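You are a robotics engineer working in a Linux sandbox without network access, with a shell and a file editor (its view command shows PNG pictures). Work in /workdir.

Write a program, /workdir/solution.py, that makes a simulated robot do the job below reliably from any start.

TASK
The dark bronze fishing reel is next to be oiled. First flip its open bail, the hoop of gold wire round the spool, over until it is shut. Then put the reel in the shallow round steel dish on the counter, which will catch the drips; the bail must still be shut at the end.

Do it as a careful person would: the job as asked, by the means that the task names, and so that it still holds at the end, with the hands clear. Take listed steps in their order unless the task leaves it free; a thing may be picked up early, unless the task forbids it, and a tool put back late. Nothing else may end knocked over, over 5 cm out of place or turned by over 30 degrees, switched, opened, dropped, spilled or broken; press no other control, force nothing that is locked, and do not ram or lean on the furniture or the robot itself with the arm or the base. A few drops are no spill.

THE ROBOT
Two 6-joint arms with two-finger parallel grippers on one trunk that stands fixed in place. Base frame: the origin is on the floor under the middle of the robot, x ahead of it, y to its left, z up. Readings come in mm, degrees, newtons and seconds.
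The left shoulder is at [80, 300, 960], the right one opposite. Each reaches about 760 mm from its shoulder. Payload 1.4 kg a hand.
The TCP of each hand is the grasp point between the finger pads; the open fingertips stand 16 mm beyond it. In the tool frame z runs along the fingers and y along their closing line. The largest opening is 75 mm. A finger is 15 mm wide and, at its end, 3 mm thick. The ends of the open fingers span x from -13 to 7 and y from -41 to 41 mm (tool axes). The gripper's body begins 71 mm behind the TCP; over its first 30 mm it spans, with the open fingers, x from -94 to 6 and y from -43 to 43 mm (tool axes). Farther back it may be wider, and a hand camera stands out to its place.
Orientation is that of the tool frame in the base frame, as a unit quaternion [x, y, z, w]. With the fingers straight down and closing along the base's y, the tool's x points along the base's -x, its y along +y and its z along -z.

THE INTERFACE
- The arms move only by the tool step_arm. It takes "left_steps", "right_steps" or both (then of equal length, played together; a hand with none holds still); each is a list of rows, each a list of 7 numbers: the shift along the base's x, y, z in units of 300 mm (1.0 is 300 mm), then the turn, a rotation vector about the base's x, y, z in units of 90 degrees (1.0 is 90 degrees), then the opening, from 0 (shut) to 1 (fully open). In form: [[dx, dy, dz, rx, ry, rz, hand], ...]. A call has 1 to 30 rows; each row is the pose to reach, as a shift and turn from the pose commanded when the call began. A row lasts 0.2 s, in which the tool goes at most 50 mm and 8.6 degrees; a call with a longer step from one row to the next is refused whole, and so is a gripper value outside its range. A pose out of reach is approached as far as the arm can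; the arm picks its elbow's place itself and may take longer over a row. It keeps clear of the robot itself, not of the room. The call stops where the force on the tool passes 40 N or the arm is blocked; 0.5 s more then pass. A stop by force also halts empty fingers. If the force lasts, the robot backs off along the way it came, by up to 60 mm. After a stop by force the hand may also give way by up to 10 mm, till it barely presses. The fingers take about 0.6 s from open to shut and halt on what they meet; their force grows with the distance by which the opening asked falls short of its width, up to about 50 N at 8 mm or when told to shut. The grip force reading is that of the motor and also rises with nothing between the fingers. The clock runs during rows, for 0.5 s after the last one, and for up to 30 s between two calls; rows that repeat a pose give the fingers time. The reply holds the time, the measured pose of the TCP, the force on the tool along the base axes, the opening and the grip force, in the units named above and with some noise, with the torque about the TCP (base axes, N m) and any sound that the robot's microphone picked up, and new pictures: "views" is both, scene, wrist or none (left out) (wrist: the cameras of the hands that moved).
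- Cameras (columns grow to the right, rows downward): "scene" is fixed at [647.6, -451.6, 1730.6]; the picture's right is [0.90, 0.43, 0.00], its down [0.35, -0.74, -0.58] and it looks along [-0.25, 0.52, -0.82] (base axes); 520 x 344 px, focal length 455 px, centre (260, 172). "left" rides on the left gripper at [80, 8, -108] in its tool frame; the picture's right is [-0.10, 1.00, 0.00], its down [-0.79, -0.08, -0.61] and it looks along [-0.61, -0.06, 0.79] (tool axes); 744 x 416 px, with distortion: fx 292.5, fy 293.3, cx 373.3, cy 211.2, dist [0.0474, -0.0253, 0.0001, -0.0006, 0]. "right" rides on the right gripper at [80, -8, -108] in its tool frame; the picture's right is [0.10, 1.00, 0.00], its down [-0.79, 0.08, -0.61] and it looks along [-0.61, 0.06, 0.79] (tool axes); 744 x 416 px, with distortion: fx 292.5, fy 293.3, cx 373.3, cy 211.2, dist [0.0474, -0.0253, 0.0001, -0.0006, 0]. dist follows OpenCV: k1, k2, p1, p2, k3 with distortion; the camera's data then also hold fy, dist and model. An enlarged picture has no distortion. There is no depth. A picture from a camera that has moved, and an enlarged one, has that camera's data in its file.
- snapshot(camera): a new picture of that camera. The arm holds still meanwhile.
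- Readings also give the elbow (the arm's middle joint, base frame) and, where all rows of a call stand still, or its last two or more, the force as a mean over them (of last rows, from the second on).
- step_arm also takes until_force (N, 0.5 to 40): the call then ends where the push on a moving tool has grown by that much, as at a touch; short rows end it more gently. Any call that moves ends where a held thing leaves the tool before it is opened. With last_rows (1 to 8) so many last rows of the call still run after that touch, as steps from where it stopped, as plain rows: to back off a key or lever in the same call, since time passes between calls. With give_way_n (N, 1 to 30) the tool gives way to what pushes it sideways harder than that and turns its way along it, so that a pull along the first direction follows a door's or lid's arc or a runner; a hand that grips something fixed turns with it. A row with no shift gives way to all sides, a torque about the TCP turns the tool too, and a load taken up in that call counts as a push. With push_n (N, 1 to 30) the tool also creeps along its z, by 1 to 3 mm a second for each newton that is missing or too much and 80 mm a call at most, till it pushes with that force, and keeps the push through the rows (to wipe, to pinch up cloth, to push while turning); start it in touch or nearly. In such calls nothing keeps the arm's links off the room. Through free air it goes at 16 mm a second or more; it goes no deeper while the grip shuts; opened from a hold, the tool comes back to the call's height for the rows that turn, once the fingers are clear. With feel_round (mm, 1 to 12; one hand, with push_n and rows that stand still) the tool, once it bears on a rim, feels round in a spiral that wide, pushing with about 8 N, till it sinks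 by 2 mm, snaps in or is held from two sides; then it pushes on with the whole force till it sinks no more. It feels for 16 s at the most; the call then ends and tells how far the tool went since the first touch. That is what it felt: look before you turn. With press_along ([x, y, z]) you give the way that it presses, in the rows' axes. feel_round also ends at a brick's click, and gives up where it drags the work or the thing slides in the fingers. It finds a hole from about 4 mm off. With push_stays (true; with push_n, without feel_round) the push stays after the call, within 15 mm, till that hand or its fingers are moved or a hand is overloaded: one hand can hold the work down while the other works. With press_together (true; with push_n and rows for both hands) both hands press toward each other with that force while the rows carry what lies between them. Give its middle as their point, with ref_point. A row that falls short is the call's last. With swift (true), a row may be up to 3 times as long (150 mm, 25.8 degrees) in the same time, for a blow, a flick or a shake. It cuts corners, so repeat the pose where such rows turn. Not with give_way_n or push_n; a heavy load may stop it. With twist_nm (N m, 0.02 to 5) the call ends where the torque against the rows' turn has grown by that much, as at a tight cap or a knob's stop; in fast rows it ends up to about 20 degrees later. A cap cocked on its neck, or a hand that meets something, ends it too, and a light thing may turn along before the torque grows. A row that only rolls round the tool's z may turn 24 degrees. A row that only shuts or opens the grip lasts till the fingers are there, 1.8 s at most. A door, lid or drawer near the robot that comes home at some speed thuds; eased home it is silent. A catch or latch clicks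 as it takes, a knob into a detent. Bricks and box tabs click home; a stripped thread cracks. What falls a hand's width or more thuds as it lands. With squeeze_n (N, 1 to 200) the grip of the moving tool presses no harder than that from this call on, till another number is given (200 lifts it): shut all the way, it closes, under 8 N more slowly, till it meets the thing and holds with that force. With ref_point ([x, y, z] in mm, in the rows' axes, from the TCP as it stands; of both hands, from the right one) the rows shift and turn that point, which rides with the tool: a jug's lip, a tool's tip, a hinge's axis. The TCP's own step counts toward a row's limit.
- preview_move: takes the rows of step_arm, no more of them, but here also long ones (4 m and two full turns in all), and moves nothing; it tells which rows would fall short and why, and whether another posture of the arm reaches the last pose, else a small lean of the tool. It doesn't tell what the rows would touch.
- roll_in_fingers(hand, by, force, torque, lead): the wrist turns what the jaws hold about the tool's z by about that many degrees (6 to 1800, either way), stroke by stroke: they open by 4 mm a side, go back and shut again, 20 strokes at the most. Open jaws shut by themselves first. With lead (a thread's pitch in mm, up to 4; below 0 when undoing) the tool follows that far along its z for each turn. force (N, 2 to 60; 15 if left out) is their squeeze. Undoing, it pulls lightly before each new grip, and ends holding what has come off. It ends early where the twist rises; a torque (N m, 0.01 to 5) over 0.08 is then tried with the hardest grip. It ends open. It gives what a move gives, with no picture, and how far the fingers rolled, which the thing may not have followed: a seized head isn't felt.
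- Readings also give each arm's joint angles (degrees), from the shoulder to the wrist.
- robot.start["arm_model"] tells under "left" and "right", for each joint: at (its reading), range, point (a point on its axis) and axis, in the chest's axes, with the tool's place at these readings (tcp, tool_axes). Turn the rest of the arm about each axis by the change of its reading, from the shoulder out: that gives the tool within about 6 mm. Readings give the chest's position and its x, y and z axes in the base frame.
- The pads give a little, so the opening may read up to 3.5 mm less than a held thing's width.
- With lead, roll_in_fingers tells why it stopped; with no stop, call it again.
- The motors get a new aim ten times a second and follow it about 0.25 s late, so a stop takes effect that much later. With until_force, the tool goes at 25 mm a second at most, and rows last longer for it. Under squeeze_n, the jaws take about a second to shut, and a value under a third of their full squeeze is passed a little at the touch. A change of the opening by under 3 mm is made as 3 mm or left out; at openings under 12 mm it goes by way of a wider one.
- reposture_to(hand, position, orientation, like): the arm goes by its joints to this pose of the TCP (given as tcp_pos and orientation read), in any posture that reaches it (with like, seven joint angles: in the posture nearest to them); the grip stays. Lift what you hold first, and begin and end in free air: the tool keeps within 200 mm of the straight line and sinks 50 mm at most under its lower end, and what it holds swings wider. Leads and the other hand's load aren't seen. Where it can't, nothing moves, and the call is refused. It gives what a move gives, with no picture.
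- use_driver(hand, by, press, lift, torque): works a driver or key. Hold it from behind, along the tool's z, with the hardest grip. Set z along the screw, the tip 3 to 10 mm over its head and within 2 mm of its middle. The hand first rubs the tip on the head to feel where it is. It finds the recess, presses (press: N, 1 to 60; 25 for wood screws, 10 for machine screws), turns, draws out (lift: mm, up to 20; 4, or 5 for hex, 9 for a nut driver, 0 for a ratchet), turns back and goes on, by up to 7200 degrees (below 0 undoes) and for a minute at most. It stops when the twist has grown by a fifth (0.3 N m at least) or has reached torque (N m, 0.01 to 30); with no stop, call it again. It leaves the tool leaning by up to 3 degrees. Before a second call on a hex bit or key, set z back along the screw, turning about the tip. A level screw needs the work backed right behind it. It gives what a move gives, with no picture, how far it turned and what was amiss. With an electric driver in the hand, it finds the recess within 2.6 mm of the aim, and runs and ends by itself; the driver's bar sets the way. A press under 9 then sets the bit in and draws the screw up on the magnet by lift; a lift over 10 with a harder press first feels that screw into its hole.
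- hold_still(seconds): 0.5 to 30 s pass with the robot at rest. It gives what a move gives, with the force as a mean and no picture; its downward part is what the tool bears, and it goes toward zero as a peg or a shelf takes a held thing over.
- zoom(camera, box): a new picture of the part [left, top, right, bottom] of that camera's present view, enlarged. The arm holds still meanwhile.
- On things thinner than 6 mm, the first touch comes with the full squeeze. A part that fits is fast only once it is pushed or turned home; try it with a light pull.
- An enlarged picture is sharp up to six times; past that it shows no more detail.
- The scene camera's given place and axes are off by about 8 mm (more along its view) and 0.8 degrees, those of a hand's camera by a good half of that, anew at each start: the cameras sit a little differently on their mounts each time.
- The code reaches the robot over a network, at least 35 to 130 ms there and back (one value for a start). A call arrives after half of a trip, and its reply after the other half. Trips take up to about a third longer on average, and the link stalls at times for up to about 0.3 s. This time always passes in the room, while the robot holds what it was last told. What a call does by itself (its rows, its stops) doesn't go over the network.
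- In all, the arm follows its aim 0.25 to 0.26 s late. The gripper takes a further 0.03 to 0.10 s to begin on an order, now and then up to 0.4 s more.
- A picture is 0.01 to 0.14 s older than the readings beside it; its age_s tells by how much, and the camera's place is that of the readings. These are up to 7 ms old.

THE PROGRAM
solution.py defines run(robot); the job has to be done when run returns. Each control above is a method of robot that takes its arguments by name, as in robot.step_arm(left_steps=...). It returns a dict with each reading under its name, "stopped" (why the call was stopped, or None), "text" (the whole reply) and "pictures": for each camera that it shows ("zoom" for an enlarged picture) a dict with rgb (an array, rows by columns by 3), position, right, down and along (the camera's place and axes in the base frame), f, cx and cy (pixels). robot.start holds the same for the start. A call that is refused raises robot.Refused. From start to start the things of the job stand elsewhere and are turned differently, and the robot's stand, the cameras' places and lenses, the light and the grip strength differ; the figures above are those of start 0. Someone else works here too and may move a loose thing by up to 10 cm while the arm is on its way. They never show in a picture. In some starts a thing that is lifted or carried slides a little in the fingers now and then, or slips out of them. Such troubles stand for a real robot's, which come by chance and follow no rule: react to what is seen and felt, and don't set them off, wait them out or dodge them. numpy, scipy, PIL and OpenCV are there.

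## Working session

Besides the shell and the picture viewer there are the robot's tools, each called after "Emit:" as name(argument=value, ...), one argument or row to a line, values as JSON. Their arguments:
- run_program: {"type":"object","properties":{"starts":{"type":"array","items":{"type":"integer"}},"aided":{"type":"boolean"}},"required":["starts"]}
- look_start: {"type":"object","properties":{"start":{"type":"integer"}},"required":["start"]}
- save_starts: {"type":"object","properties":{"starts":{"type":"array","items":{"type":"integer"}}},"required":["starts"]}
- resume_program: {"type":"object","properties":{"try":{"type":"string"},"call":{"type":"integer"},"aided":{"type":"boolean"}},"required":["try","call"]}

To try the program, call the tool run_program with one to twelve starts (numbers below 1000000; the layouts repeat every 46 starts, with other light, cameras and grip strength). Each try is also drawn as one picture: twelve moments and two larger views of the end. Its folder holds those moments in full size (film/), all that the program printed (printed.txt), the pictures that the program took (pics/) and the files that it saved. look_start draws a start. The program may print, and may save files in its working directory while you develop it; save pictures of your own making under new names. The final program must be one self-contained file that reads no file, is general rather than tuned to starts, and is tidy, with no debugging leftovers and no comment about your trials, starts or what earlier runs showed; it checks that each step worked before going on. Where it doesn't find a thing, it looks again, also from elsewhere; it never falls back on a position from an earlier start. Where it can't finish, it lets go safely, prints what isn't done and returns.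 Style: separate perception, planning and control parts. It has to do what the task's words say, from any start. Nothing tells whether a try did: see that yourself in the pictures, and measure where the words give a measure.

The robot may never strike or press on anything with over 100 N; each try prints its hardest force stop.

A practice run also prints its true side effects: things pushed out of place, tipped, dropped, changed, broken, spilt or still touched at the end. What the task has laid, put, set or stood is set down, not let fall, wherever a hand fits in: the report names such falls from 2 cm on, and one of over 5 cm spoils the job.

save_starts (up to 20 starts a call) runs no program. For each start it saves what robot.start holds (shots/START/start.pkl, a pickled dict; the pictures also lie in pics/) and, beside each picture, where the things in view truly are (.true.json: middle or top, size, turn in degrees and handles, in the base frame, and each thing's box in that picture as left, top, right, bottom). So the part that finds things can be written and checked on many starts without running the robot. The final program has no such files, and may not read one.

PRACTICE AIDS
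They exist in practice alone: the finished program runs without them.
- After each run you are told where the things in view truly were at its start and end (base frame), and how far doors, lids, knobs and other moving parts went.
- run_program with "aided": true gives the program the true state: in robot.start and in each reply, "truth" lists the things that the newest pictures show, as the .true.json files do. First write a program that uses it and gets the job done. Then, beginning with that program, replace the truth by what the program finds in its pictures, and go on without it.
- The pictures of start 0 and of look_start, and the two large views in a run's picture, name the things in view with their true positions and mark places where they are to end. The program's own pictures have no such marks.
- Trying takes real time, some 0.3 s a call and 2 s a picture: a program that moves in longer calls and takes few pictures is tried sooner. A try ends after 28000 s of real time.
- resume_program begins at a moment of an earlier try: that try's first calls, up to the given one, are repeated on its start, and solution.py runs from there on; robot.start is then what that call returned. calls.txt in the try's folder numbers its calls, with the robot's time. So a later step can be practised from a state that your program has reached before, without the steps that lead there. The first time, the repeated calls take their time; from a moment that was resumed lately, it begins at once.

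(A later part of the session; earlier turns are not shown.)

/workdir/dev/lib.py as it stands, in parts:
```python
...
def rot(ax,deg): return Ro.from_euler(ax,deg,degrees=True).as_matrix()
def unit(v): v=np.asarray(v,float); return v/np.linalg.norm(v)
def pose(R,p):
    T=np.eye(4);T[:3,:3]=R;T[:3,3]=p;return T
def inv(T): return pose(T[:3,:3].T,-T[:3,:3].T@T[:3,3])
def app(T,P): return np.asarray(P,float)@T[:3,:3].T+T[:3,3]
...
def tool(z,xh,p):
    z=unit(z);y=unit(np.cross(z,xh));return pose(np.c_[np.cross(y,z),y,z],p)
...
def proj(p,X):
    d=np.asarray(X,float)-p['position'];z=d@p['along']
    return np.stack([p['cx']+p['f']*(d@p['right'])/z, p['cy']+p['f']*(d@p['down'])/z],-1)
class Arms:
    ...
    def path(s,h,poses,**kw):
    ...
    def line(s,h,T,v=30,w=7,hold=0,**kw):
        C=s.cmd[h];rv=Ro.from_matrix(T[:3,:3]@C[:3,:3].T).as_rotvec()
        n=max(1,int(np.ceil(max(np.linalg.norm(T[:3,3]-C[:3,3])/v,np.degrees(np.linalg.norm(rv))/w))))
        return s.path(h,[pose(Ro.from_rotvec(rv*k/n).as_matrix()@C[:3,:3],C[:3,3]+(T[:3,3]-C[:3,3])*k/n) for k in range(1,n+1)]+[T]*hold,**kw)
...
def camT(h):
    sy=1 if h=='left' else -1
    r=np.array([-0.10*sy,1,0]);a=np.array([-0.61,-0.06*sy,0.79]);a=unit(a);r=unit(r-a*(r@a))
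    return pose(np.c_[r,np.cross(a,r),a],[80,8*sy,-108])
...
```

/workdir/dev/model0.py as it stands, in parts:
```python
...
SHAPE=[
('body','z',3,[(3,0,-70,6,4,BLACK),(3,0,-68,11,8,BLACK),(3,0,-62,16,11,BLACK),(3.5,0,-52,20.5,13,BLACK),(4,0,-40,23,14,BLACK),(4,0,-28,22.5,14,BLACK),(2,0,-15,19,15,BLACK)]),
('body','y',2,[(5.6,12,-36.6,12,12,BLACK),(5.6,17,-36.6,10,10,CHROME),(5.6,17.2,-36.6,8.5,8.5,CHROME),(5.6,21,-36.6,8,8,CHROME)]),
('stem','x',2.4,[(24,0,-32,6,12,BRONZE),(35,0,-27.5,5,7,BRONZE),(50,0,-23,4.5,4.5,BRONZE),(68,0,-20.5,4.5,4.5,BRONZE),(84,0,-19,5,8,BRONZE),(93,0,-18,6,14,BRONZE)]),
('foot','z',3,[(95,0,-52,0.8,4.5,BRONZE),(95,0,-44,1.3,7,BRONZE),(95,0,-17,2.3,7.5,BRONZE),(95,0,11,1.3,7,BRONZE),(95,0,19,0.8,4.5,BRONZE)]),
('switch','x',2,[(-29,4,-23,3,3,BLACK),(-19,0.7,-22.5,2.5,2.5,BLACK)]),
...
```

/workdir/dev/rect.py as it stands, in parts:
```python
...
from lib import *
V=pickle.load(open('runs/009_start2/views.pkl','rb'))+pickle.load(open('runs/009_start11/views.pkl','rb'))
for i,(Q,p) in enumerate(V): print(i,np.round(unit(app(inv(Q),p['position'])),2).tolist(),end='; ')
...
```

View /workdir/viz/a.png

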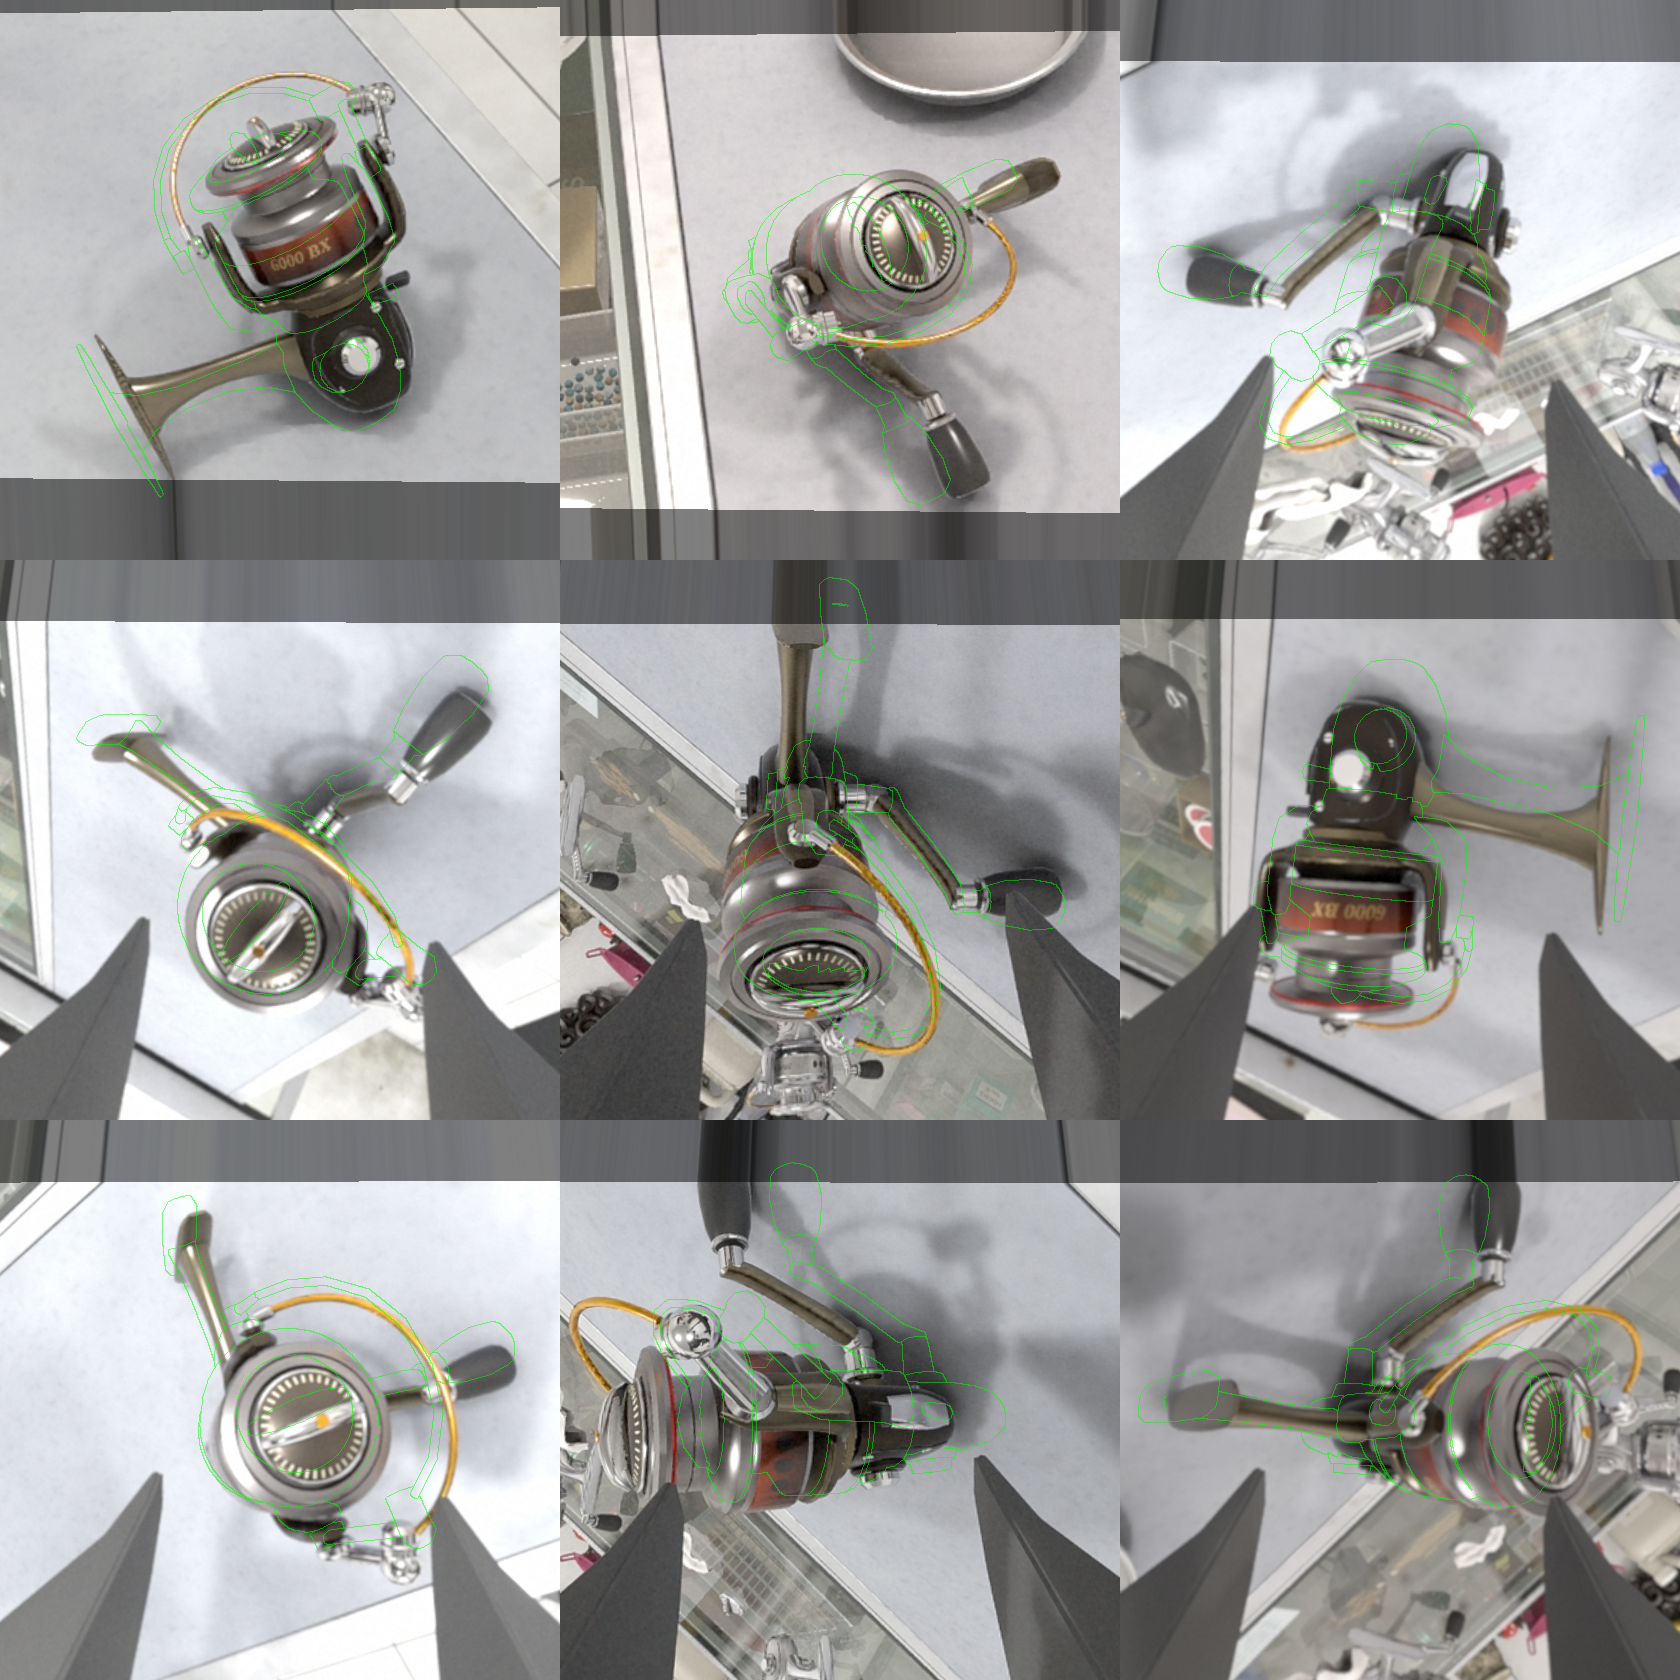

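```bash
cd /workdir; cat > dev/vis.py <<'E'
import sys;sys.path.insert(0,'dev')
from lib import *
from model0 import *
import scipy.ndimage as ndi, scipy.fft as sfft
HINGE=np.array([0,0,29.7])
def bail_frame(a): return pose(rot('x',a-76.6),HINGE)
TONE=np.array([[0,0,0],[-1.2,.1,.1],[-.8,.2,.45],[-.35,.1,.1],[-.7,1.2,.6],[-.15,.7,2.],[0,0,0],[-.6,.15,.25]])
def loft(axis,power,rows,n):
    rows=np.asarray(rows,float);t=np.arange(n)*2*np.pi/n
    c,s=np.cos(t),np.sin(t);k=(abs(c)**power+abs(s)**power)**(-1/power)*(1+2.5/n**2);c,s=c*k,s*k
    if axis=='t':
        d=np.gradient(rows[:,:3],axis=0);d/=np.linalg.norm(d,axis=1)[:,None]
        v=np.array([0,1.,0]);u=np.cross(v,d)
    else:
        u,v=np.array({'x':([0,1,0],[0,0,1]),'y':([-1,0,0],[0,0,1]),'z':([1,0,0],[0,1,0])}[axis])
    rings=rows[:,None,:3]+c[None,:,None]*(u*rows[:,3:4])[:,None]+s[None,:,None]*(v*rows[:,4:5])[:,None]
    ends=[np.tile(rows[i,:3],(1,n,1)) for i in (0,-1)]
    return np.concatenate([ends[0],rings,ends[1]])
SIDES={'spool':32,'wire':8,'knob':8,'switch':8,'bail':12}
class Mesh:
    def __init__(s,shape,bail):
        V,F,M,Pt,E=[],[],[],[],[];nv=nf=0
        for i,(part,axis,power,rows) in enumerate(shape):
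            n=SIDES.get(part,16);r=loft(axis,power,rows,n)
            if part in('bail','wire'): r=app(bail_frame(bail),r)
            v=nv+np.arange(r.shape[0]*n).reshape(-1,n);w=np.roll(v,-1,1);f=nf+np.arange(v.size-n).reshape(-1,n)
            F.append(np.stack([v[:-1],w[:-1],w[1:],v[1:]],2).reshape(-1,4));V.append(r.reshape(-1,3))
            M.append(np.repeat([rows[0][5]]+[x[5] for x in rows],n));Pt.append(np.full(f.size,i))
            E.append(np.stack([v[1:-1],w[1:-1],f[:-1],f[1:]],2).reshape(-1,4))
            E.append(np.stack([w[1:-2],w[2:-1],f[1:-1],np.roll(f,-1,1)[1:-1]],2).reshape(-1,4))
            nv+=v.size;nf+=f.size
        s.V,s.F,s.M,s.part,E=map(np.concatenate,(V,F,M,Pt,E));s.M=s.M.astype(int)
        q=s.V[s.F];N=np.cross(q[:,2]-q[:,0],q[:,3]-q[:,1]);s.N=N/(np.linalg.norm(N,axis=1)[:,None]+1e-9);s.C=q.mean(1)
        L=np.linalg.norm(s.V[E[:,0]]-s.V[E[:,1]],axis=1);k=np.maximum(1,np.round(L/2.5)).astype(int)
        s.E=np.repeat(E,k,0);s.t=np.concatenate([(np.arange(j)+.5)/j for j in k])[:,None];s.k=np.repeat(k,k)
        s.P=s.V[s.E[:,0]]*(1-s.t)+s.V[s.E[:,1]]*s.t;s.D=(s.V[s.E[:,1]]-s.V[s.E[:,0]])/s.k[:,None]
        s.mark=s.M[s.E[:,2]]!=s.M[s.E[:,3]]
def features(rgb,valid):
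    lum=rgb.mean(2);ref=np.percentile(lum[valid],70);bright=valid&(lum>.8*ref)&(lum<max(250,ref+1))
    white=np.median(rgb[bright],0);white=white/white.mean()*ref
    l=np.log(rgb/white+.12);c=np.log(rgb/white+.2)
    return np.stack([l.mean(2)-.11,2.5*(c[...,0]-c[...,1]),2.5*(c[...,1]-c[...,2])],-1).astype(np.float32)
def grads(F,sigma):
    F=cv2.GaussianBlur(F,(0,0),sigma)
    return cv2.Sobel(F,-1,1,0,scale=1/8),cv2.Sobel(F,-1,0,1,scale=1/8)
def edge_channels(F,sigma,soft):
    gx,gy=grads(F,sigma);m2=(gx*gx+gy*gy).sum(2);k=1/np.sqrt(m2+soft**2)
    return np.dstack([gx*k[...,None],gy*k[...,None],(gx*gx-gy*gy).sum(2)*k*k*.7,2*(gx*gy).sum(2)*k*k*.7])
class View:
    """virtual pinhole camera aimed at a point"""
    def __init__(s,p,centre,radius,size,hide=None):
        R=np.c_[p['right'],p['down'],p['along']];U,_,W=np.linalg.svd(R);R=U@W
        d=np.asarray(centre)-p['position'];s.T=tool(d,R[:,0],p['position']);s.mm=2*radius/size
        s.f=size/2/radius*np.linalg.norm(d);s.n=size;s.c=(size-1)/2
        g=(np.arange(size)-s.c)/s.f;ray=np.stack([*np.meshgrid(g,g),np.ones((size,size))],-1)@(R.T@s.T[:3,:3]).T
        x,y=ray[...,0]/ray[...,2],ray[...,1]/ray[...,2]
        if 'dist' in p:
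            k1,k2,p1,p2,k3=p['dist'];r=x*x+y*y;k=1+r*(k1+r*(k2+r*k3));x,y=x*k+2*p1*x*y+p2*(r+2*x*x),y*k+p1*(r+2*y*y)+2*p2*x*y
        u=(x*p['f']+p['cx']-.5).astype(np.float32);v=(y*p.get('fy',p['f'])+p['cy']-.5).astype(np.float32)
        src=p['rgb'].astype(np.float32);sg=.4*p['f']/s.f
        if sg>.5: src=cv2.GaussianBlur(src,(0,0),sg)
        s.rgb=cv2.remap(src,u,v,cv2.INTER_LINEAR,borderMode=cv2.BORDER_REPLICATE)
        h,w=src.shape[:2];s.valid=(u>=1)&(v>=1)&(u<=w-2)&(v<=h-2)&(ray[...,2]>0)
        for H in hide or []:
            P=app(inv(s.T),H)
            if P[:,2].min()>5:
                m=np.zeros((size,size),np.uint8);cv2.fillConvexPoly(m,cv2.convexHull(np.round(s.px(P)).astype(np.int32)),1);s.valid&=m==0
        s.F=features(s.rgb,s.valid)
    def px(s,P): return P[...,:2]/P[...,2:]*s.f+s.c
    def render(s,m,X,k=1):
        c=app(X,m.C);front=((m.N@X[:3,:3].T)*c).sum(1)<0
        idx=np.flatnonzero(front);idx=idx[np.argsort(-c[idx,2])]
        uv=np.round(((s.px(app(X,m.V))+.5)*k-.5)*16).astype(np.int32)[m.F];im=np.full((s.n*k,s.n*k),-1,np.int32)
        for i in idx.tolist(): cv2.fillConvexPoly(im,uv[i],i,8,4)
        return im,front
    def contour(s,m,X):
        k=max(1,int(round(s.mm/.5)))
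        im,front=s.render(m,X,k);fa,fb=front[m.E[:,2]],front[m.E[:,3]]
        i=np.flatnonzero((fa!=fb)|(fa&m.mark))
        P=app(X,m.P[i]);uv=s.px(P);d=s.px(P+m.D[i]@X[:3,:3].T)-uv;L=np.linalg.norm(d,axis=1);n=np.c_[d[:,1],-d[:,0]]/(L[:,None]+1e-9)
        keep=(uv>3).all(1)&(uv<s.n-4).all(1)&(L*s.mm>.3);tone=[]
        Vz=app(X,m.V)[:,2][m.F];N=m.N@X[:3,:3].T;off=(N*app(X,m.C)).sum(1)
        for side in (1.4,-1.4):
            at=np.clip(np.round((uv+.5)*k-.5+side*n).astype(int),0,s.n*k-1);f=im[at[:,1],at[:,0]]
            z=np.clip(off[f]/np.minimum((N[f]*P).sum(1),-1e-6)*P[:,2],Vz.min(1)[f],Vz.max(1)[f])
            keep&=(f<0)|(z>P[:,2]-2.5)|(f==m.E[i,2])|(f==m.E[i,3]);tone.append(np.where(f<0,0,m.M[f]))
        return i[keep],n[keep],L[keep]*s.mm,tone[0][keep],tone[1][keep]
def search(v,m,Xs,top=3):
    ch=edge_channels(v.F,.8,.06)*ndi.binary_erosion(v.valid,iterations=1)[...,None]
    S=sfft.rfft2(ch,axes=(0,1));out=[]
    for X in Xs:
        im,_=v.render(m,X,2);F=TONE.astype(np.float32)[np.where(im<0,0,m.M[im])];F=cv2.resize(F,(v.n,v.n),interpolation=cv2.INTER_AREA)
        t=edge_channels(F,.8,.12)
        c=sfft.fftshift(sfft.irfft2((S*sfft.rfft2(t,axes=(0,1)).conj()).sum(2),s=(v.n,v.n)))/np.sqrt((t*t).sum())
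        y,x=np.unravel_index(c.argmax(),c.shape);d=unit([(x-v.n//2)/v.f,(y-v.n//2)/v.f,1])
        out.append((c.max(),pose(tool(d,[1,0,0],[0,0,0])[:3,:3],[0,0,0])@X))
    return sorted(out,key=lambda o:-o[0])[:top]
def measure(v,m,X,reach):
    i,n,L,ta,tb=v.contour(m,X);P=app(X,m.P[i]);uv=v.px(P)
    if not hasattr(v,'G'):
        gx,gy=grads(v.F,1.);k=(1/np.sqrt((gx*gx+gy*gy).sum(2)+.07**2)*ndi.binary_erosion(v.valid,iterations=2))[...,None].astype(np.float32);v.G=(gx*k,gy*k,gx,gy)
    at=np.round(uv).astype(int);seen=v.valid[at[:,1],at[:,0]]
    sh=np.arange(-reach,reach+.1,.5);xy=(uv[:,None]+n[:,None]*sh[None,:,None]).astype(np.float32)
    g=[cv2.remap(G,xy[...,0],xy[...,1],cv2.INTER_LINEAR) for G in v.G]
    d=g[0]*n[:,:1,None]+g[1]*n[:,1:,None];raw=np.linalg.norm(g[2]*n[:,:1,None]+g[3]*n[:,1:,None],axis=2)
    step=TONE[ta]-TONE[tb];sz=np.linalg.norm(step,axis=1);conf=np.clip(sz/.8,0,1)[:,None]
    fit=conf*(d*(step/(sz[:,None]+1e-9))[:,None]).sum(2)+(1-conf)*.7*(d*d).sum(2)
    peak=np.zeros_like(fit,bool);peak[:,1:-1]=(raw[:,1:-1]>=raw[:,:-2])&(raw[:,1:-1]>raw[:,2:])
    fit=np.where(peak,np.maximum(fit,0),0)*seen[:,None]
    return i,n,L*seen*(.4+.6*conf[:,0]),sh,fit,P
def refine(v,m,X,sigmas,X0=None,stiff=None):
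    for sg in sigmas:
        i,n,w,sh,fit,P=measure(v,m,X,np.ceil(2.5*sg)+1);c=app(X,[10,-10,0])
        g=np.c_[n,-(n*P[:,:2]).sum(1)/P[:,2]]*v.f/P[:,2:];J=np.c_[np.cross(P-c,g),g];x=np.zeros(6)
        for it in range(5):
            r=sh[None]-(J@x)[:,None];p=fit**3*np.exp(-.5*(r/sg)**2);tot=p.sum(1)+.08
            W=w*p.sum(1)/tot/sg**2/20;e=(p*r).sum(1)/(p.sum(1)+1e-9)
            H=J.T@(J*W[:,None])+np.diag([30,30,30,.003,.003,.003]);b=J.T@(W*e)
            if stiff is not None:
                e0=Ro.from_matrix(X0[:3,:3]@X[:3,:3].T).as_rotvec()-x[:3];H[:3,:3]+=stiff;b[:3]+=stiff@e0
            x+=np.linalg.solve(H,b)
        R=Ro.from_rotvec(x[:3]).as_matrix();X=pose(R,c+x[3:]-R@c)@X
    return X
def quality(v,m,X):
    i,n,w,sh,fit,P=measure(v,m,X,3);s=(fit*np.exp(-.5*(sh*v.mm/.9)**2)).max(1)
    return (s*w).sum()/w.sum(),w.sum()
def overlay(v,m,X,txt=''):
    i,n,L,ta,tb=v.contour(m,X);P=app(X,m.P[i]);D=m.D[i]@X[:3,:3].T/2
    o=(255*(v.rgb[:,:,::-1]/max(v.rgb.max(),1))**.7).astype(np.uint8);o[~v.valid]//=2;o=np.ascontiguousarray(o)
    for a,b in zip(np.round(v.px(P-D*.5)*16).astype(int),np.round(v.px(P+D*.5)*16).astype(int)): cv2.line(o,tuple(a),tuple(b),(0,255,0),1,cv2.LINE_AA,4)
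    cv2.putText(o,txt,(3,16),0,.55,(0,0,255),2)
    return o
def sheet(ims,nc,name='viz/a.png'):
    ims=list(ims)
    while len(ims)%nc: ims.append(ims[0]*0)
    cv2.imwrite(name,np.vstack([np.hstack(ims[i:i+nc]) for i in range(0,len(ims),nc)]))
def fingers(p,h,opening=75):
    T=pose(np.c_[p['right'],p['down'],p['along']],p['position'])@inv(camT(h));o=opening/2
    return [app(T,[[x,s*y,z] for x,z,t in [(12,20,3),(-16,20,3),(12,-60,24),(-75,-60,24)] for y in (o-6,o+t+6)]) for s in (1,-1)]
if __name__=='__main__':
    import time
    V=pickle.load(open('runs/009_start2/views.pkl','rb'))+pickle.load(open('runs/009_start11/views.pkl','rb'))
    m=Mesh(SHAPE,118);ims=[];res=[]
    for k,(Q,p) in enumerate(V):
        t0=time.time()
        h=None if k in(0,18) else 'left' if (k<10 or 18<k<29) else 'right';hide=fingers(p,h) if h else None
        c=app(Q,[10,-10,0]);v=View(p,c,140,140,hide)
        hyp=search(v,m,[inv(v.T)@pose(np.eye(3),v.T[:3,2]*dz)@Q for dz in (-12,0,12)],1)
        W=v.T@hyp[0][1];c=app(W,[10,-10,0])
        v=View(p,c,115,230,hide);W=v.T@refine(v,m,inv(v.T)@W,[3,3,2,2,1.5,1.5])
        v=View(p,c,115,460,hide);X=refine(v,m,inv(v.T)@W,[2.5,2,1.5,1.2]);W=v.T@X;q=quality(v,m,X)
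        res.append((Q,p,hide,W))
        print(k,round(hyp[0][0],1),np.round(q,2).tolist(),Ro.from_matrix(W[:3,:3]@Q[:3,:3].T).as_rotvec(degrees=True),round(time.time()-t0,2))
        ims.append(cv2.resize(overlay(v,m,X,f'{k} {q[0]:.2f}'),(300,300),interpolation=cv2.INTER_AREA))
    sheet(ims[:36],6);pickle.dump(res,open('dev/fit0.pkl','wb'))
E
python3 dev/vis.py
```

```text
0 42.1 [0.53, 1040.47] [ 0.6  2.5 -3. ] 0.31
1 28.2 [0.58, 1048.22] [-0.3 -3.6 -0.2] 0.31
2 26.7 [0.5, 924.76] [-2.4 -3.1  0.3] 0.3
3 37.5 [0.62, 932.57] [-1.7 -3.5  0.9] 0.31
4 23.8 [0.53, 847.4] [-2.1 -3.6  0.9] 0.34
5 25.8 [0.49, 910.94] [-1.5 -3.4  1. ] 0.28
6 34.5 [0.6, 1005.97] [-3.3 -3.1  0.3] 0.28
7 30.7 [0.57, 1149.49] [-3.1 -3.  -0.1] 0.39
8 28.0 [0.51, 1112.84] [-0.4 -3.9 -0.4] 0.3
9 20.6 [0.45, 1012.78] [-2.6 -9.5 -4.4] 0.31
10 24.8 [0.51, 1095.21] [2.9 1.3 0. ] 0.35
11 29.4 [0.51, 1124.11] [ 1.9  0.9 -0.9] 0.3
12 19.2 [0.5, 870.21] [4.  0.9 0.5] 0.35
13 17.6 [0.41, 912.02] [ 3.1  1.4 -1.3] 0.37
14 29.1 [0.51, 842.31] [ 2.3  1.5 -1. ] 0.34
15 19.7 [0.51, 987.62] [ 3.8  1.2 -2.8] 0.33
16 27.5 [0.44, 994.09] [ 3.2  1.  -1.9] 0.42
17 32.2 [0.52, 835.49] [ 2.4  0.7 -1.9] 0.35
18 28.5 [0.46, 890.24] [-0.4  0.3 -0.5] 0.36
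19 29.1 [0.52, 1124.94] [-3.5  2.1  2. ] 0.36
20 16.8 [0.53, 890.8] [-5.8  1.1 -0.1] 0.31
21 14.2 [0.56, 885.31] [-6.1 -0.7  0.5] 0.3
22 20.5 [0.46, 918.85] [-4.4  2.5  3.3] 0.31
23 15.6 [0.53, 790.88] [-4.7  1.7  3.4] 0.28
24 17.4 [0.5, 1023.19] [-5.3  0.8  2.7] 0.3
25 20.1 [0.46, 997.16] [-5.3 -0.1  3.9] 0.26
26 24.6 [0.51, 1006.54] [-6.3 -0.1  3.1] 0.28
27 18.0 [0.48, 1009.88] [-3.2 -0.2  4. ] 0.27
28 23.5 [0.56, 1187.65] [-5.8 -2.1  2.6] 0.28
29 27.0 [0.51, 878.95] [ 0.5 -3.6  2.3] 0.3
30 26.6 [0.54, 930.61] [ 0.6 -2.6  2.4] 0.3
31 18.5 [0.45, 901.31] [-0.6 -3.3  2.6] 0.33
32 31.2 [0.48, 1012.93] [ 1.9 -2.   2.8] 0.37
33 25.0 [0.5, 1100.63] [ 2.  -0.7  3.3] 0.32
34 31.4 [0.57, 882.62] [ 1.4 -2.6  1.9] 0.27
35 27.0 [0.49, 975.11] [ 4.5 -2.6  3.7] 0.37
36 27.1 [0.5, 1034.65] [ 0.6 -0.7  1.4] 0.36
37 27.7 [0.56, 959.75] [ 1.5 -1.1  1.8] 0.32
```

View /workdir/viz/a.png

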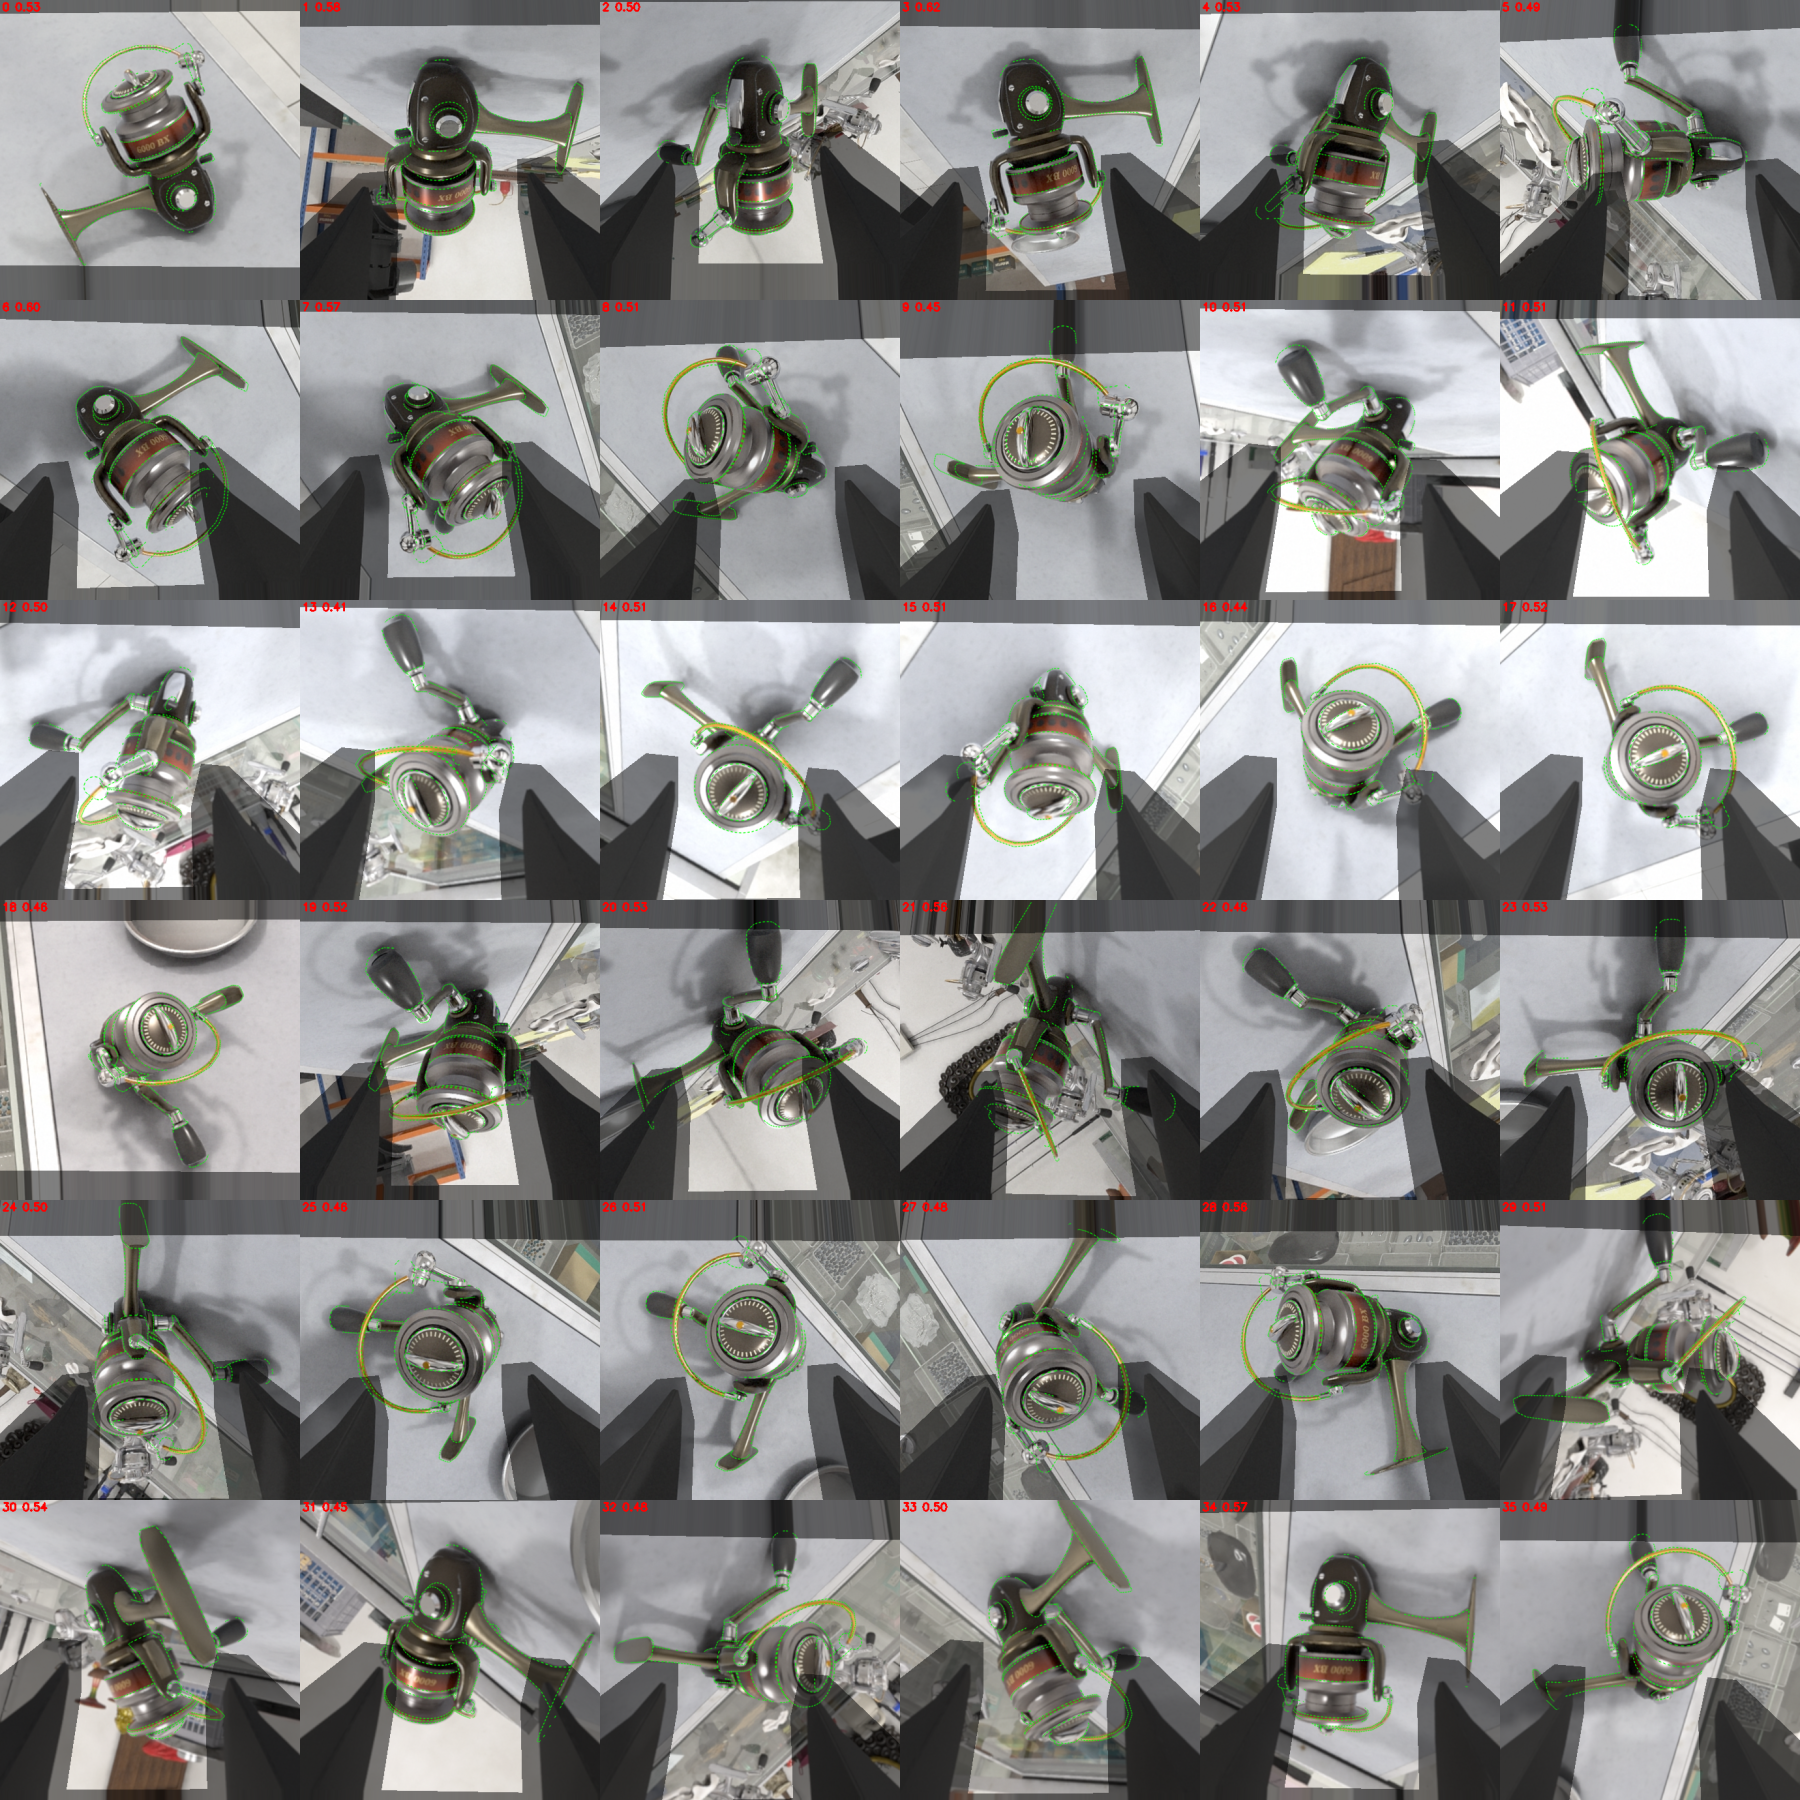

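```bash
cd /workdir; cat > dev/bundle.py <<'E'
import sys;sys.path.insert(0,'dev')
from vis import *
import copy
res=pickle.load(open('dev/fit0.pkl','rb'))
S=[[a,b,c,np.array(d,float)] for a,b,c,d in SHAPE]
S[16][3][:,2]=26.5;S[16][3][:,0]=[-55,-52,-46,-38.5];S[15][3][1,2]=24;S[15][3][1,0]=-49;S[17][3][-1,:3]=[-40.5,0,30];S[17][3][-2,:3]=[-31,0,44]
S[1][3][:,1]=[12,19.5,19.7,24]
S[12][2]=2
params=[]
for i,(part,axis,pw,r) in enumerate(S):
    round_=np.allclose(r[:,3],r[:,4]);ax={'x':0,'y':1,'z':2,'t':-1}[axis]
    for j in range(len(r)):
        if round_:
            params.append([(i,j,3,1),(i,j,4,1)])
            if axis=='t':
                params+= [[(i,j,0,1)],[(i,j,2,1)]]
            elif not(part=='spool' and j==0): params.append([(i,j,ax,1)])
        elif i==9:
            for k in(0,2,3,4): params.append([(9,j,k,1),(10,j,k,-1 if k==0 else 1)])
        elif i!=10:
            for k in (0,2,3,4)+((1,) if part in('crank','knob') else ()): params.append([(i,j,k,1)])
    if round_ and part in('bail','switch'):
        for k in range(3):
            if k!=ax: params.append([(i,j,k,1) for j in range(len(r))])
params.append([(17,j,1,1) for j in range(len(S[17][3]))]);params.append([(15,1,1,1)])
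anchors={(0,0,2):-68.5,(1,3,1):24.0,(11,12,2):59,(7,0,1):-104.4}
def shape(th):
    s=copy.deepcopy(S)
    for t,P in zip(th,params):
        for i,j,k,sg in P: s[i][3][j,k]+=t*sg
    return s
th=np.zeros(len(params));n=len(th)
views=[View(p,app(W,[10,-10,0]),115,560,hide) for Q,p,hide,W in res];Xs=[inv(v.T)@r[3] for v,r in zip(views,res)]
for it,sg in enumerate([4,4,3,3,3,2.5,2.5,2,2,1.5,1.5,1.5,1.2,1.2]):
    m=Mesh(shape(th),118);dV=np.stack([(Mesh(shape(th+np.eye(n)[k]*.01),118).V-m.V)/.01 for k in range(n)],-1)
    H=np.eye(n)*.5;b=-th*.5;qs=[]
    for k,P in enumerate(params):
        if P[0][:3] in anchors and len(P)==1:
            i,j,c=P[0][:3];H[k,k]+=300;b[k]+=300*(anchors[i,j,c]-S[i][3][j,c]-th[k])
    for k,v in enumerate(views):
        X=Xs[k]=refine(v,m,Xs[k],[sg]);i,nn,w,sh,fit,P=measure(v,m,X,np.ceil(2.5*sg)+1)
        g=np.c_[nn,-(nn*P[:,:2]).sum(1)/P[:,2]]*v.f/P[:,2:];Jp=np.c_[np.cross(P-app(X,[10,-10,0]),g),g]
        dP=dV[m.E[i,0]]*(1-m.t[i,:,None])+dV[m.E[i,1]]*m.t[i,:,None];Jm=np.einsum('ia,ian->in',g@X[:3,:3],dP)
        p=fit**3*np.exp(-.5*(sh/sg)**2);W=w*p.sum(1)/(p.sum(1)+.08)/sg**2/10;e=(p*sh).sum(1)/(p.sum(1)+1e-9)
        A=Jp.T@(Jp*W[:,None])+np.diag([30,30,30,.003,.003,.003]);B=Jm.T@(Jp*W[:,None]);Ai=np.linalg.inv(A)
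        H+=Jm.T@(Jm*W[:,None])-B@Ai@B.T;b+=Jm.T@(W*e)-B@Ai@(Jp.T@(W*e));qs.append(quality(v,m,X)[0])
    th+=np.clip(np.linalg.solve(H,b)*1.3,-1,1);print(it,np.mean(qs),np.abs(th).max())
s=shape(th);m=Mesh(s,118)
names=['','BLACK','BRONZE','STEEL','RED','GOLD','CHROME','KNOB']
with open('dev/model1.py','w') as f:
    f.write('BLACK,BRONZE,STEEL,RED,GOLD,CHROME,KNOB=range(1,8)\nSHAPE=[\n')
    for a,b_,c,r in s: f.write(f"('{a}','{b_}',{c},["+','.join('('+','.join('%g'%round(x,1) for x in row[:5])+','+names[int(row[5])]+')' for row in r)+']),\n')
    f.write(']\n')
tone={}
for v,X in zip(views,Xs):
    im,_=v.render(m,X);lab=np.where(im<0,0,m.M[im])
    for c in range(1,8):
        k=ndi.binary_erosion(lab==c,iterations=1)&v.valid
        if k.sum()>50: tone.setdefault(c,[]).append(np.median(v.F[k],0))
for c in tone: print(names[c],np.round(np.mean(tone[c],0),2).tolist(),np.round(np.std(tone[c],0),2).tolist())
pickle.dump([(r[0],r[1],r[2],v.T@X) for r,v,X in zip(res,views,Xs)],open('dev/fit1.pkl','wb'))
sheet([overlay(views[i],m,Xs[i]) for i in (0,18,12,14,24,34,2,5,30)],3)
E
time python3 dev/bundle.py; cat dev/model1.py
```

```text
0 0.4810076493639842 1.0
1 0.5523947538340755 2.0
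2 0.5841403347459517 3.0
3 0.5989766495142131 3.600924240731473
4 0.6129836310581268 3.5438149842158557
5 0.6189751897931668 3.8481121563330927
6 0.628121592348549 3.9816364177600247
7 0.6277996852809212 4.4894339484927634
8 0.6339884181338672 4.666325643210344
9 0.6335917353201436 5.215091317715071
10 0.6354755871434313 5.26042522835924
11 0.6353798214854088 5.238061881453456
12 0.6355380037865982 5.52944531622759
13 0.6352605344709482 5.468915282908326
BLACK [-1.3200000524520874, 0.07999999821186066, 0.07999999821186066] [0.1899999976158142, 0.03999999910593033, 0.05000000074505806]
BRONZE [-0.9399999976158142, 0.18000000715255737, 0.3199999928474426] [0.11999999731779099, 0.029999999329447746, 0.05000000074505806]
STEEL [-0.6299999952316284, 0.10999999940395355, 0.10000000149011612] [0.15000000596046448, 0.009999999776482582, 0.029999999329447746]
RED [-0.9900000095367432, 0.5899999737739563, 0.18000000715255737] [0.25999999046325684, 0.2199999988079071, 0.10000000149011612]
GOLD [-0.5099999904632568, 0.699999988079071, 1.4700000286102295] [0.17000000178813934, 0.10000000149011612, 0.4399999976158142]
CHROME [-0.27000001072883606, 0.05000000074505806, 0.09000000357627869] [0.10999999940395355, 0.019999999552965164, 0.029999999329447746]
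KNOB [-0.7699999809265137, 0.15000000596046448, 0.2199999988079071] [0.20999999344348907, 0.029999999329447746, 0.05000000074505806]
BLACK,BRONZE,STEEL,RED,GOLD,CHROME,KNOB=range(1,8)
SHAPE=[
('body','z',3,[(0.7,0,-68.5,4.9,1.9,BLACK),(1.1,0,-66.1,10.4,7.7,BLACK),(2.9,0,-62.4,14.2,11.1,BLACK),(3.8,0,-51.9,20,13.6,BLACK),(3.5,0,-40.2,23.6,13.1,BLACK),(4,0,-28.1,22.5,14.1,BLACK),(2.6,0,-15.2,18.2,13.7,BLACK)]),
('body','y',2,[(5.6,14.8,-36.6,10.9,10.9,BLACK),(5.6,19.4,-36.6,8,8,CHROME),(5.6,18.8,-36.6,7.5,7.5,CHROME),(5.6,24,-36.6,6.3,6.3,CHROME)]),
('stem','x',2.4,[(25.5,0,-32.8,6.7,12.3,BRONZE),(36,0,-26.4,5.5,7.3,BRONZE),(50.2,0,-22.4,4.4,5.4,BRONZE),(67.2,0,-19.4,4.3,5.4,BRONZE),(84,0,-17.8,5.9,8.5,BRONZE),(96.6,0,-18.1,7.4,15.2,BRONZE)]),
('foot','z',3,[(95.8,0,-53.2,0.6,4.4,BRONZE),(95.3,0,-44.7,1.2,7.3,BRONZE),(94.7,0,-17.1,2.6,8.2,BRONZE),(95.5,0,10.8,1.2,6.9,BRONZE),(95.6,0,17,0.6,3.7,BRONZE)]),
('switch','x',2,[(-28.4,2.6,-22.6,2.8,2.8,BLACK),(-18.8,-0.7,-22.1,3.2,3.2,BLACK)]),
('crank','y',2,[(5.6,-37.3,-36.6,4.8,4.8,CHROME),(5.6,-20.2,-36.6,8.4,8.4,BLACK),(5.6,-18.6,-36.6,10,10,BLACK),(5.6,-14.9,-36.6,9.5,9.5,BLACK)]),
('crank','z',2.4,[(5.5,-36.2,-39.1,3.6,3,BRONZE),(6.9,-41.3,-29,3,3.8,BRONZE),(1,-51,-10.3,4.6,3.5,BRONZE),(-2.5,-60.4,11.8,4.4,3.4,BRONZE),(-3.9,-58.9,20.7,3.5,0.4,BRONZE)]),
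('grip','y',2,[(-3.4,-104.4,17.3,0.5,0.5,BLACK),(-3.4,-100.7,17.3,8.9,8.9,BLACK),(-3.4,-92.5,17.3,9.7,9.7,BLACK),(-3.4,-80,17.3,8.3,8.3,BLACK),(-3.4,-72.3,17.3,6.6,6.6,CHROME),(-3.4,-70,17.3,4.3,4.3,CHROME),(-3.4,-60.4,17.3,4.6,4.6,CHROME)]),
('rotor','z',2,[(0,0,-15,20.1,20.1,BRONZE),(0,0,-11,19.9,19.9,BRONZE),(0,0,-7.9,25.9,25.9,BRONZE),(0,0,-3.2,26.9,26.9,BRONZE),(0,0,4.6,19.7,19.7,BRONZE)]),
('rotor','z',3,[(24.6,0,-7,7,9.2,BRONZE),(30.6,0,-3,5.2,10.7,BRONZE),(35.9,0,4.6,3.1,8.6,BRONZE),(35.7,0,26.7,2.7,8.6,BRONZE),(35.7,0,36.4,2.2,3.6,BRONZE)]),
('rotor','z',3,[(-24.6,0,-7,7,9.2,BRONZE),(-30.6,0,-3,5.2,10.7,BRONZE),(-35.9,0,4.6,3.1,8.6,BRONZE),(-35.7,0,26.7,2.7,8.6,BRONZE),(-35.7,0,36.4,2.2,3.6,BRONZE)]),
('spool','z',2,[(0,0,5,28.2,28.2,STEEL),(0,0,6.6,27.8,27.8,RED),(0,0,22.1,28.1,28.1,STEEL),(0,0,28.8,28,28,STEEL),(0,0,33.8,19,19,STEEL),(0,0,45,19,19,STEEL),(0,0,46.9,28.4,28.4,RED),(0,0,48.6,28.2,28.2,STEEL),(0,0,50.8,28.9,28.9,STEEL),(0,0,54,22.2,22.2,STEEL),(0,0,53.7,20.2,20.2,KNOB),(0,0,57.2,15,15,KNOB),(0,0,59,5,5,KNOB)]),
('knob','y',2,[(0.1,-16.9,58.5,1.4,1.9,CHROME),(0.1,-10.7,61.4,2.9,3.2,CHROME),(0.1,0.1,63.1,3.2,3.9,CHROME),(-0,10.6,61.6,2.6,3.6,CHROME),(-0.2,17.4,58.6,1.6,1.5,CHROME)]),
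('bail','x',2,[(40.8,0,0.3,5,5,CHROME),(43.5,0,0.3,5.5,5.5,CHROME)]),
('bail','x',2,[(-43.9,0.3,-0,7.4,7.4,CHROME),(-40.7,0.3,-0,6.9,6.9,CHROME)]),
('bail','z',2,[(-43,0,-0.2,1,3.7,CHROME),(-50.1,-1.1,23.6,1.5,3.3,CHROME)]),
('bail','x',2,[(-55.1,-0.1,24.4,3.1,3.1,CHROME),(-51.8,-0.1,24.4,4.9,4.9,CHROME),(-46.1,-0.1,24.4,6,6,CHROME),(-40.1,-0.1,24.4,5.6,5.6,CHROME)]),
('wire','t',2,[(43.7,-0.5,2.9,3,3,CHROME),(44,-0.5,11.9,1.2,1.2,GOLD),(41.6,-0.5,25.4,1.1,1.1,GOLD),(35.2,-0.5,38.2,1.1,1.1,GOLD),(24.7,-0.5,48.7,1,1,GOLD),(11.1,-0.5,55.1,1.1,1.1,GOLD),(-3.2,-0.5,57,1.1,1.1,GOLD),(-18.5,-0.5,54.3,1.1,1.1,GOLD),(-33.1,-0.5,45.8,1.1,1.1,GOLD),(-44.1,-0.5,31.2,1.1,1.1,GOLD)]),
]
real	3m46.609s
user	3m41.186s
sys	0m2.558s
```

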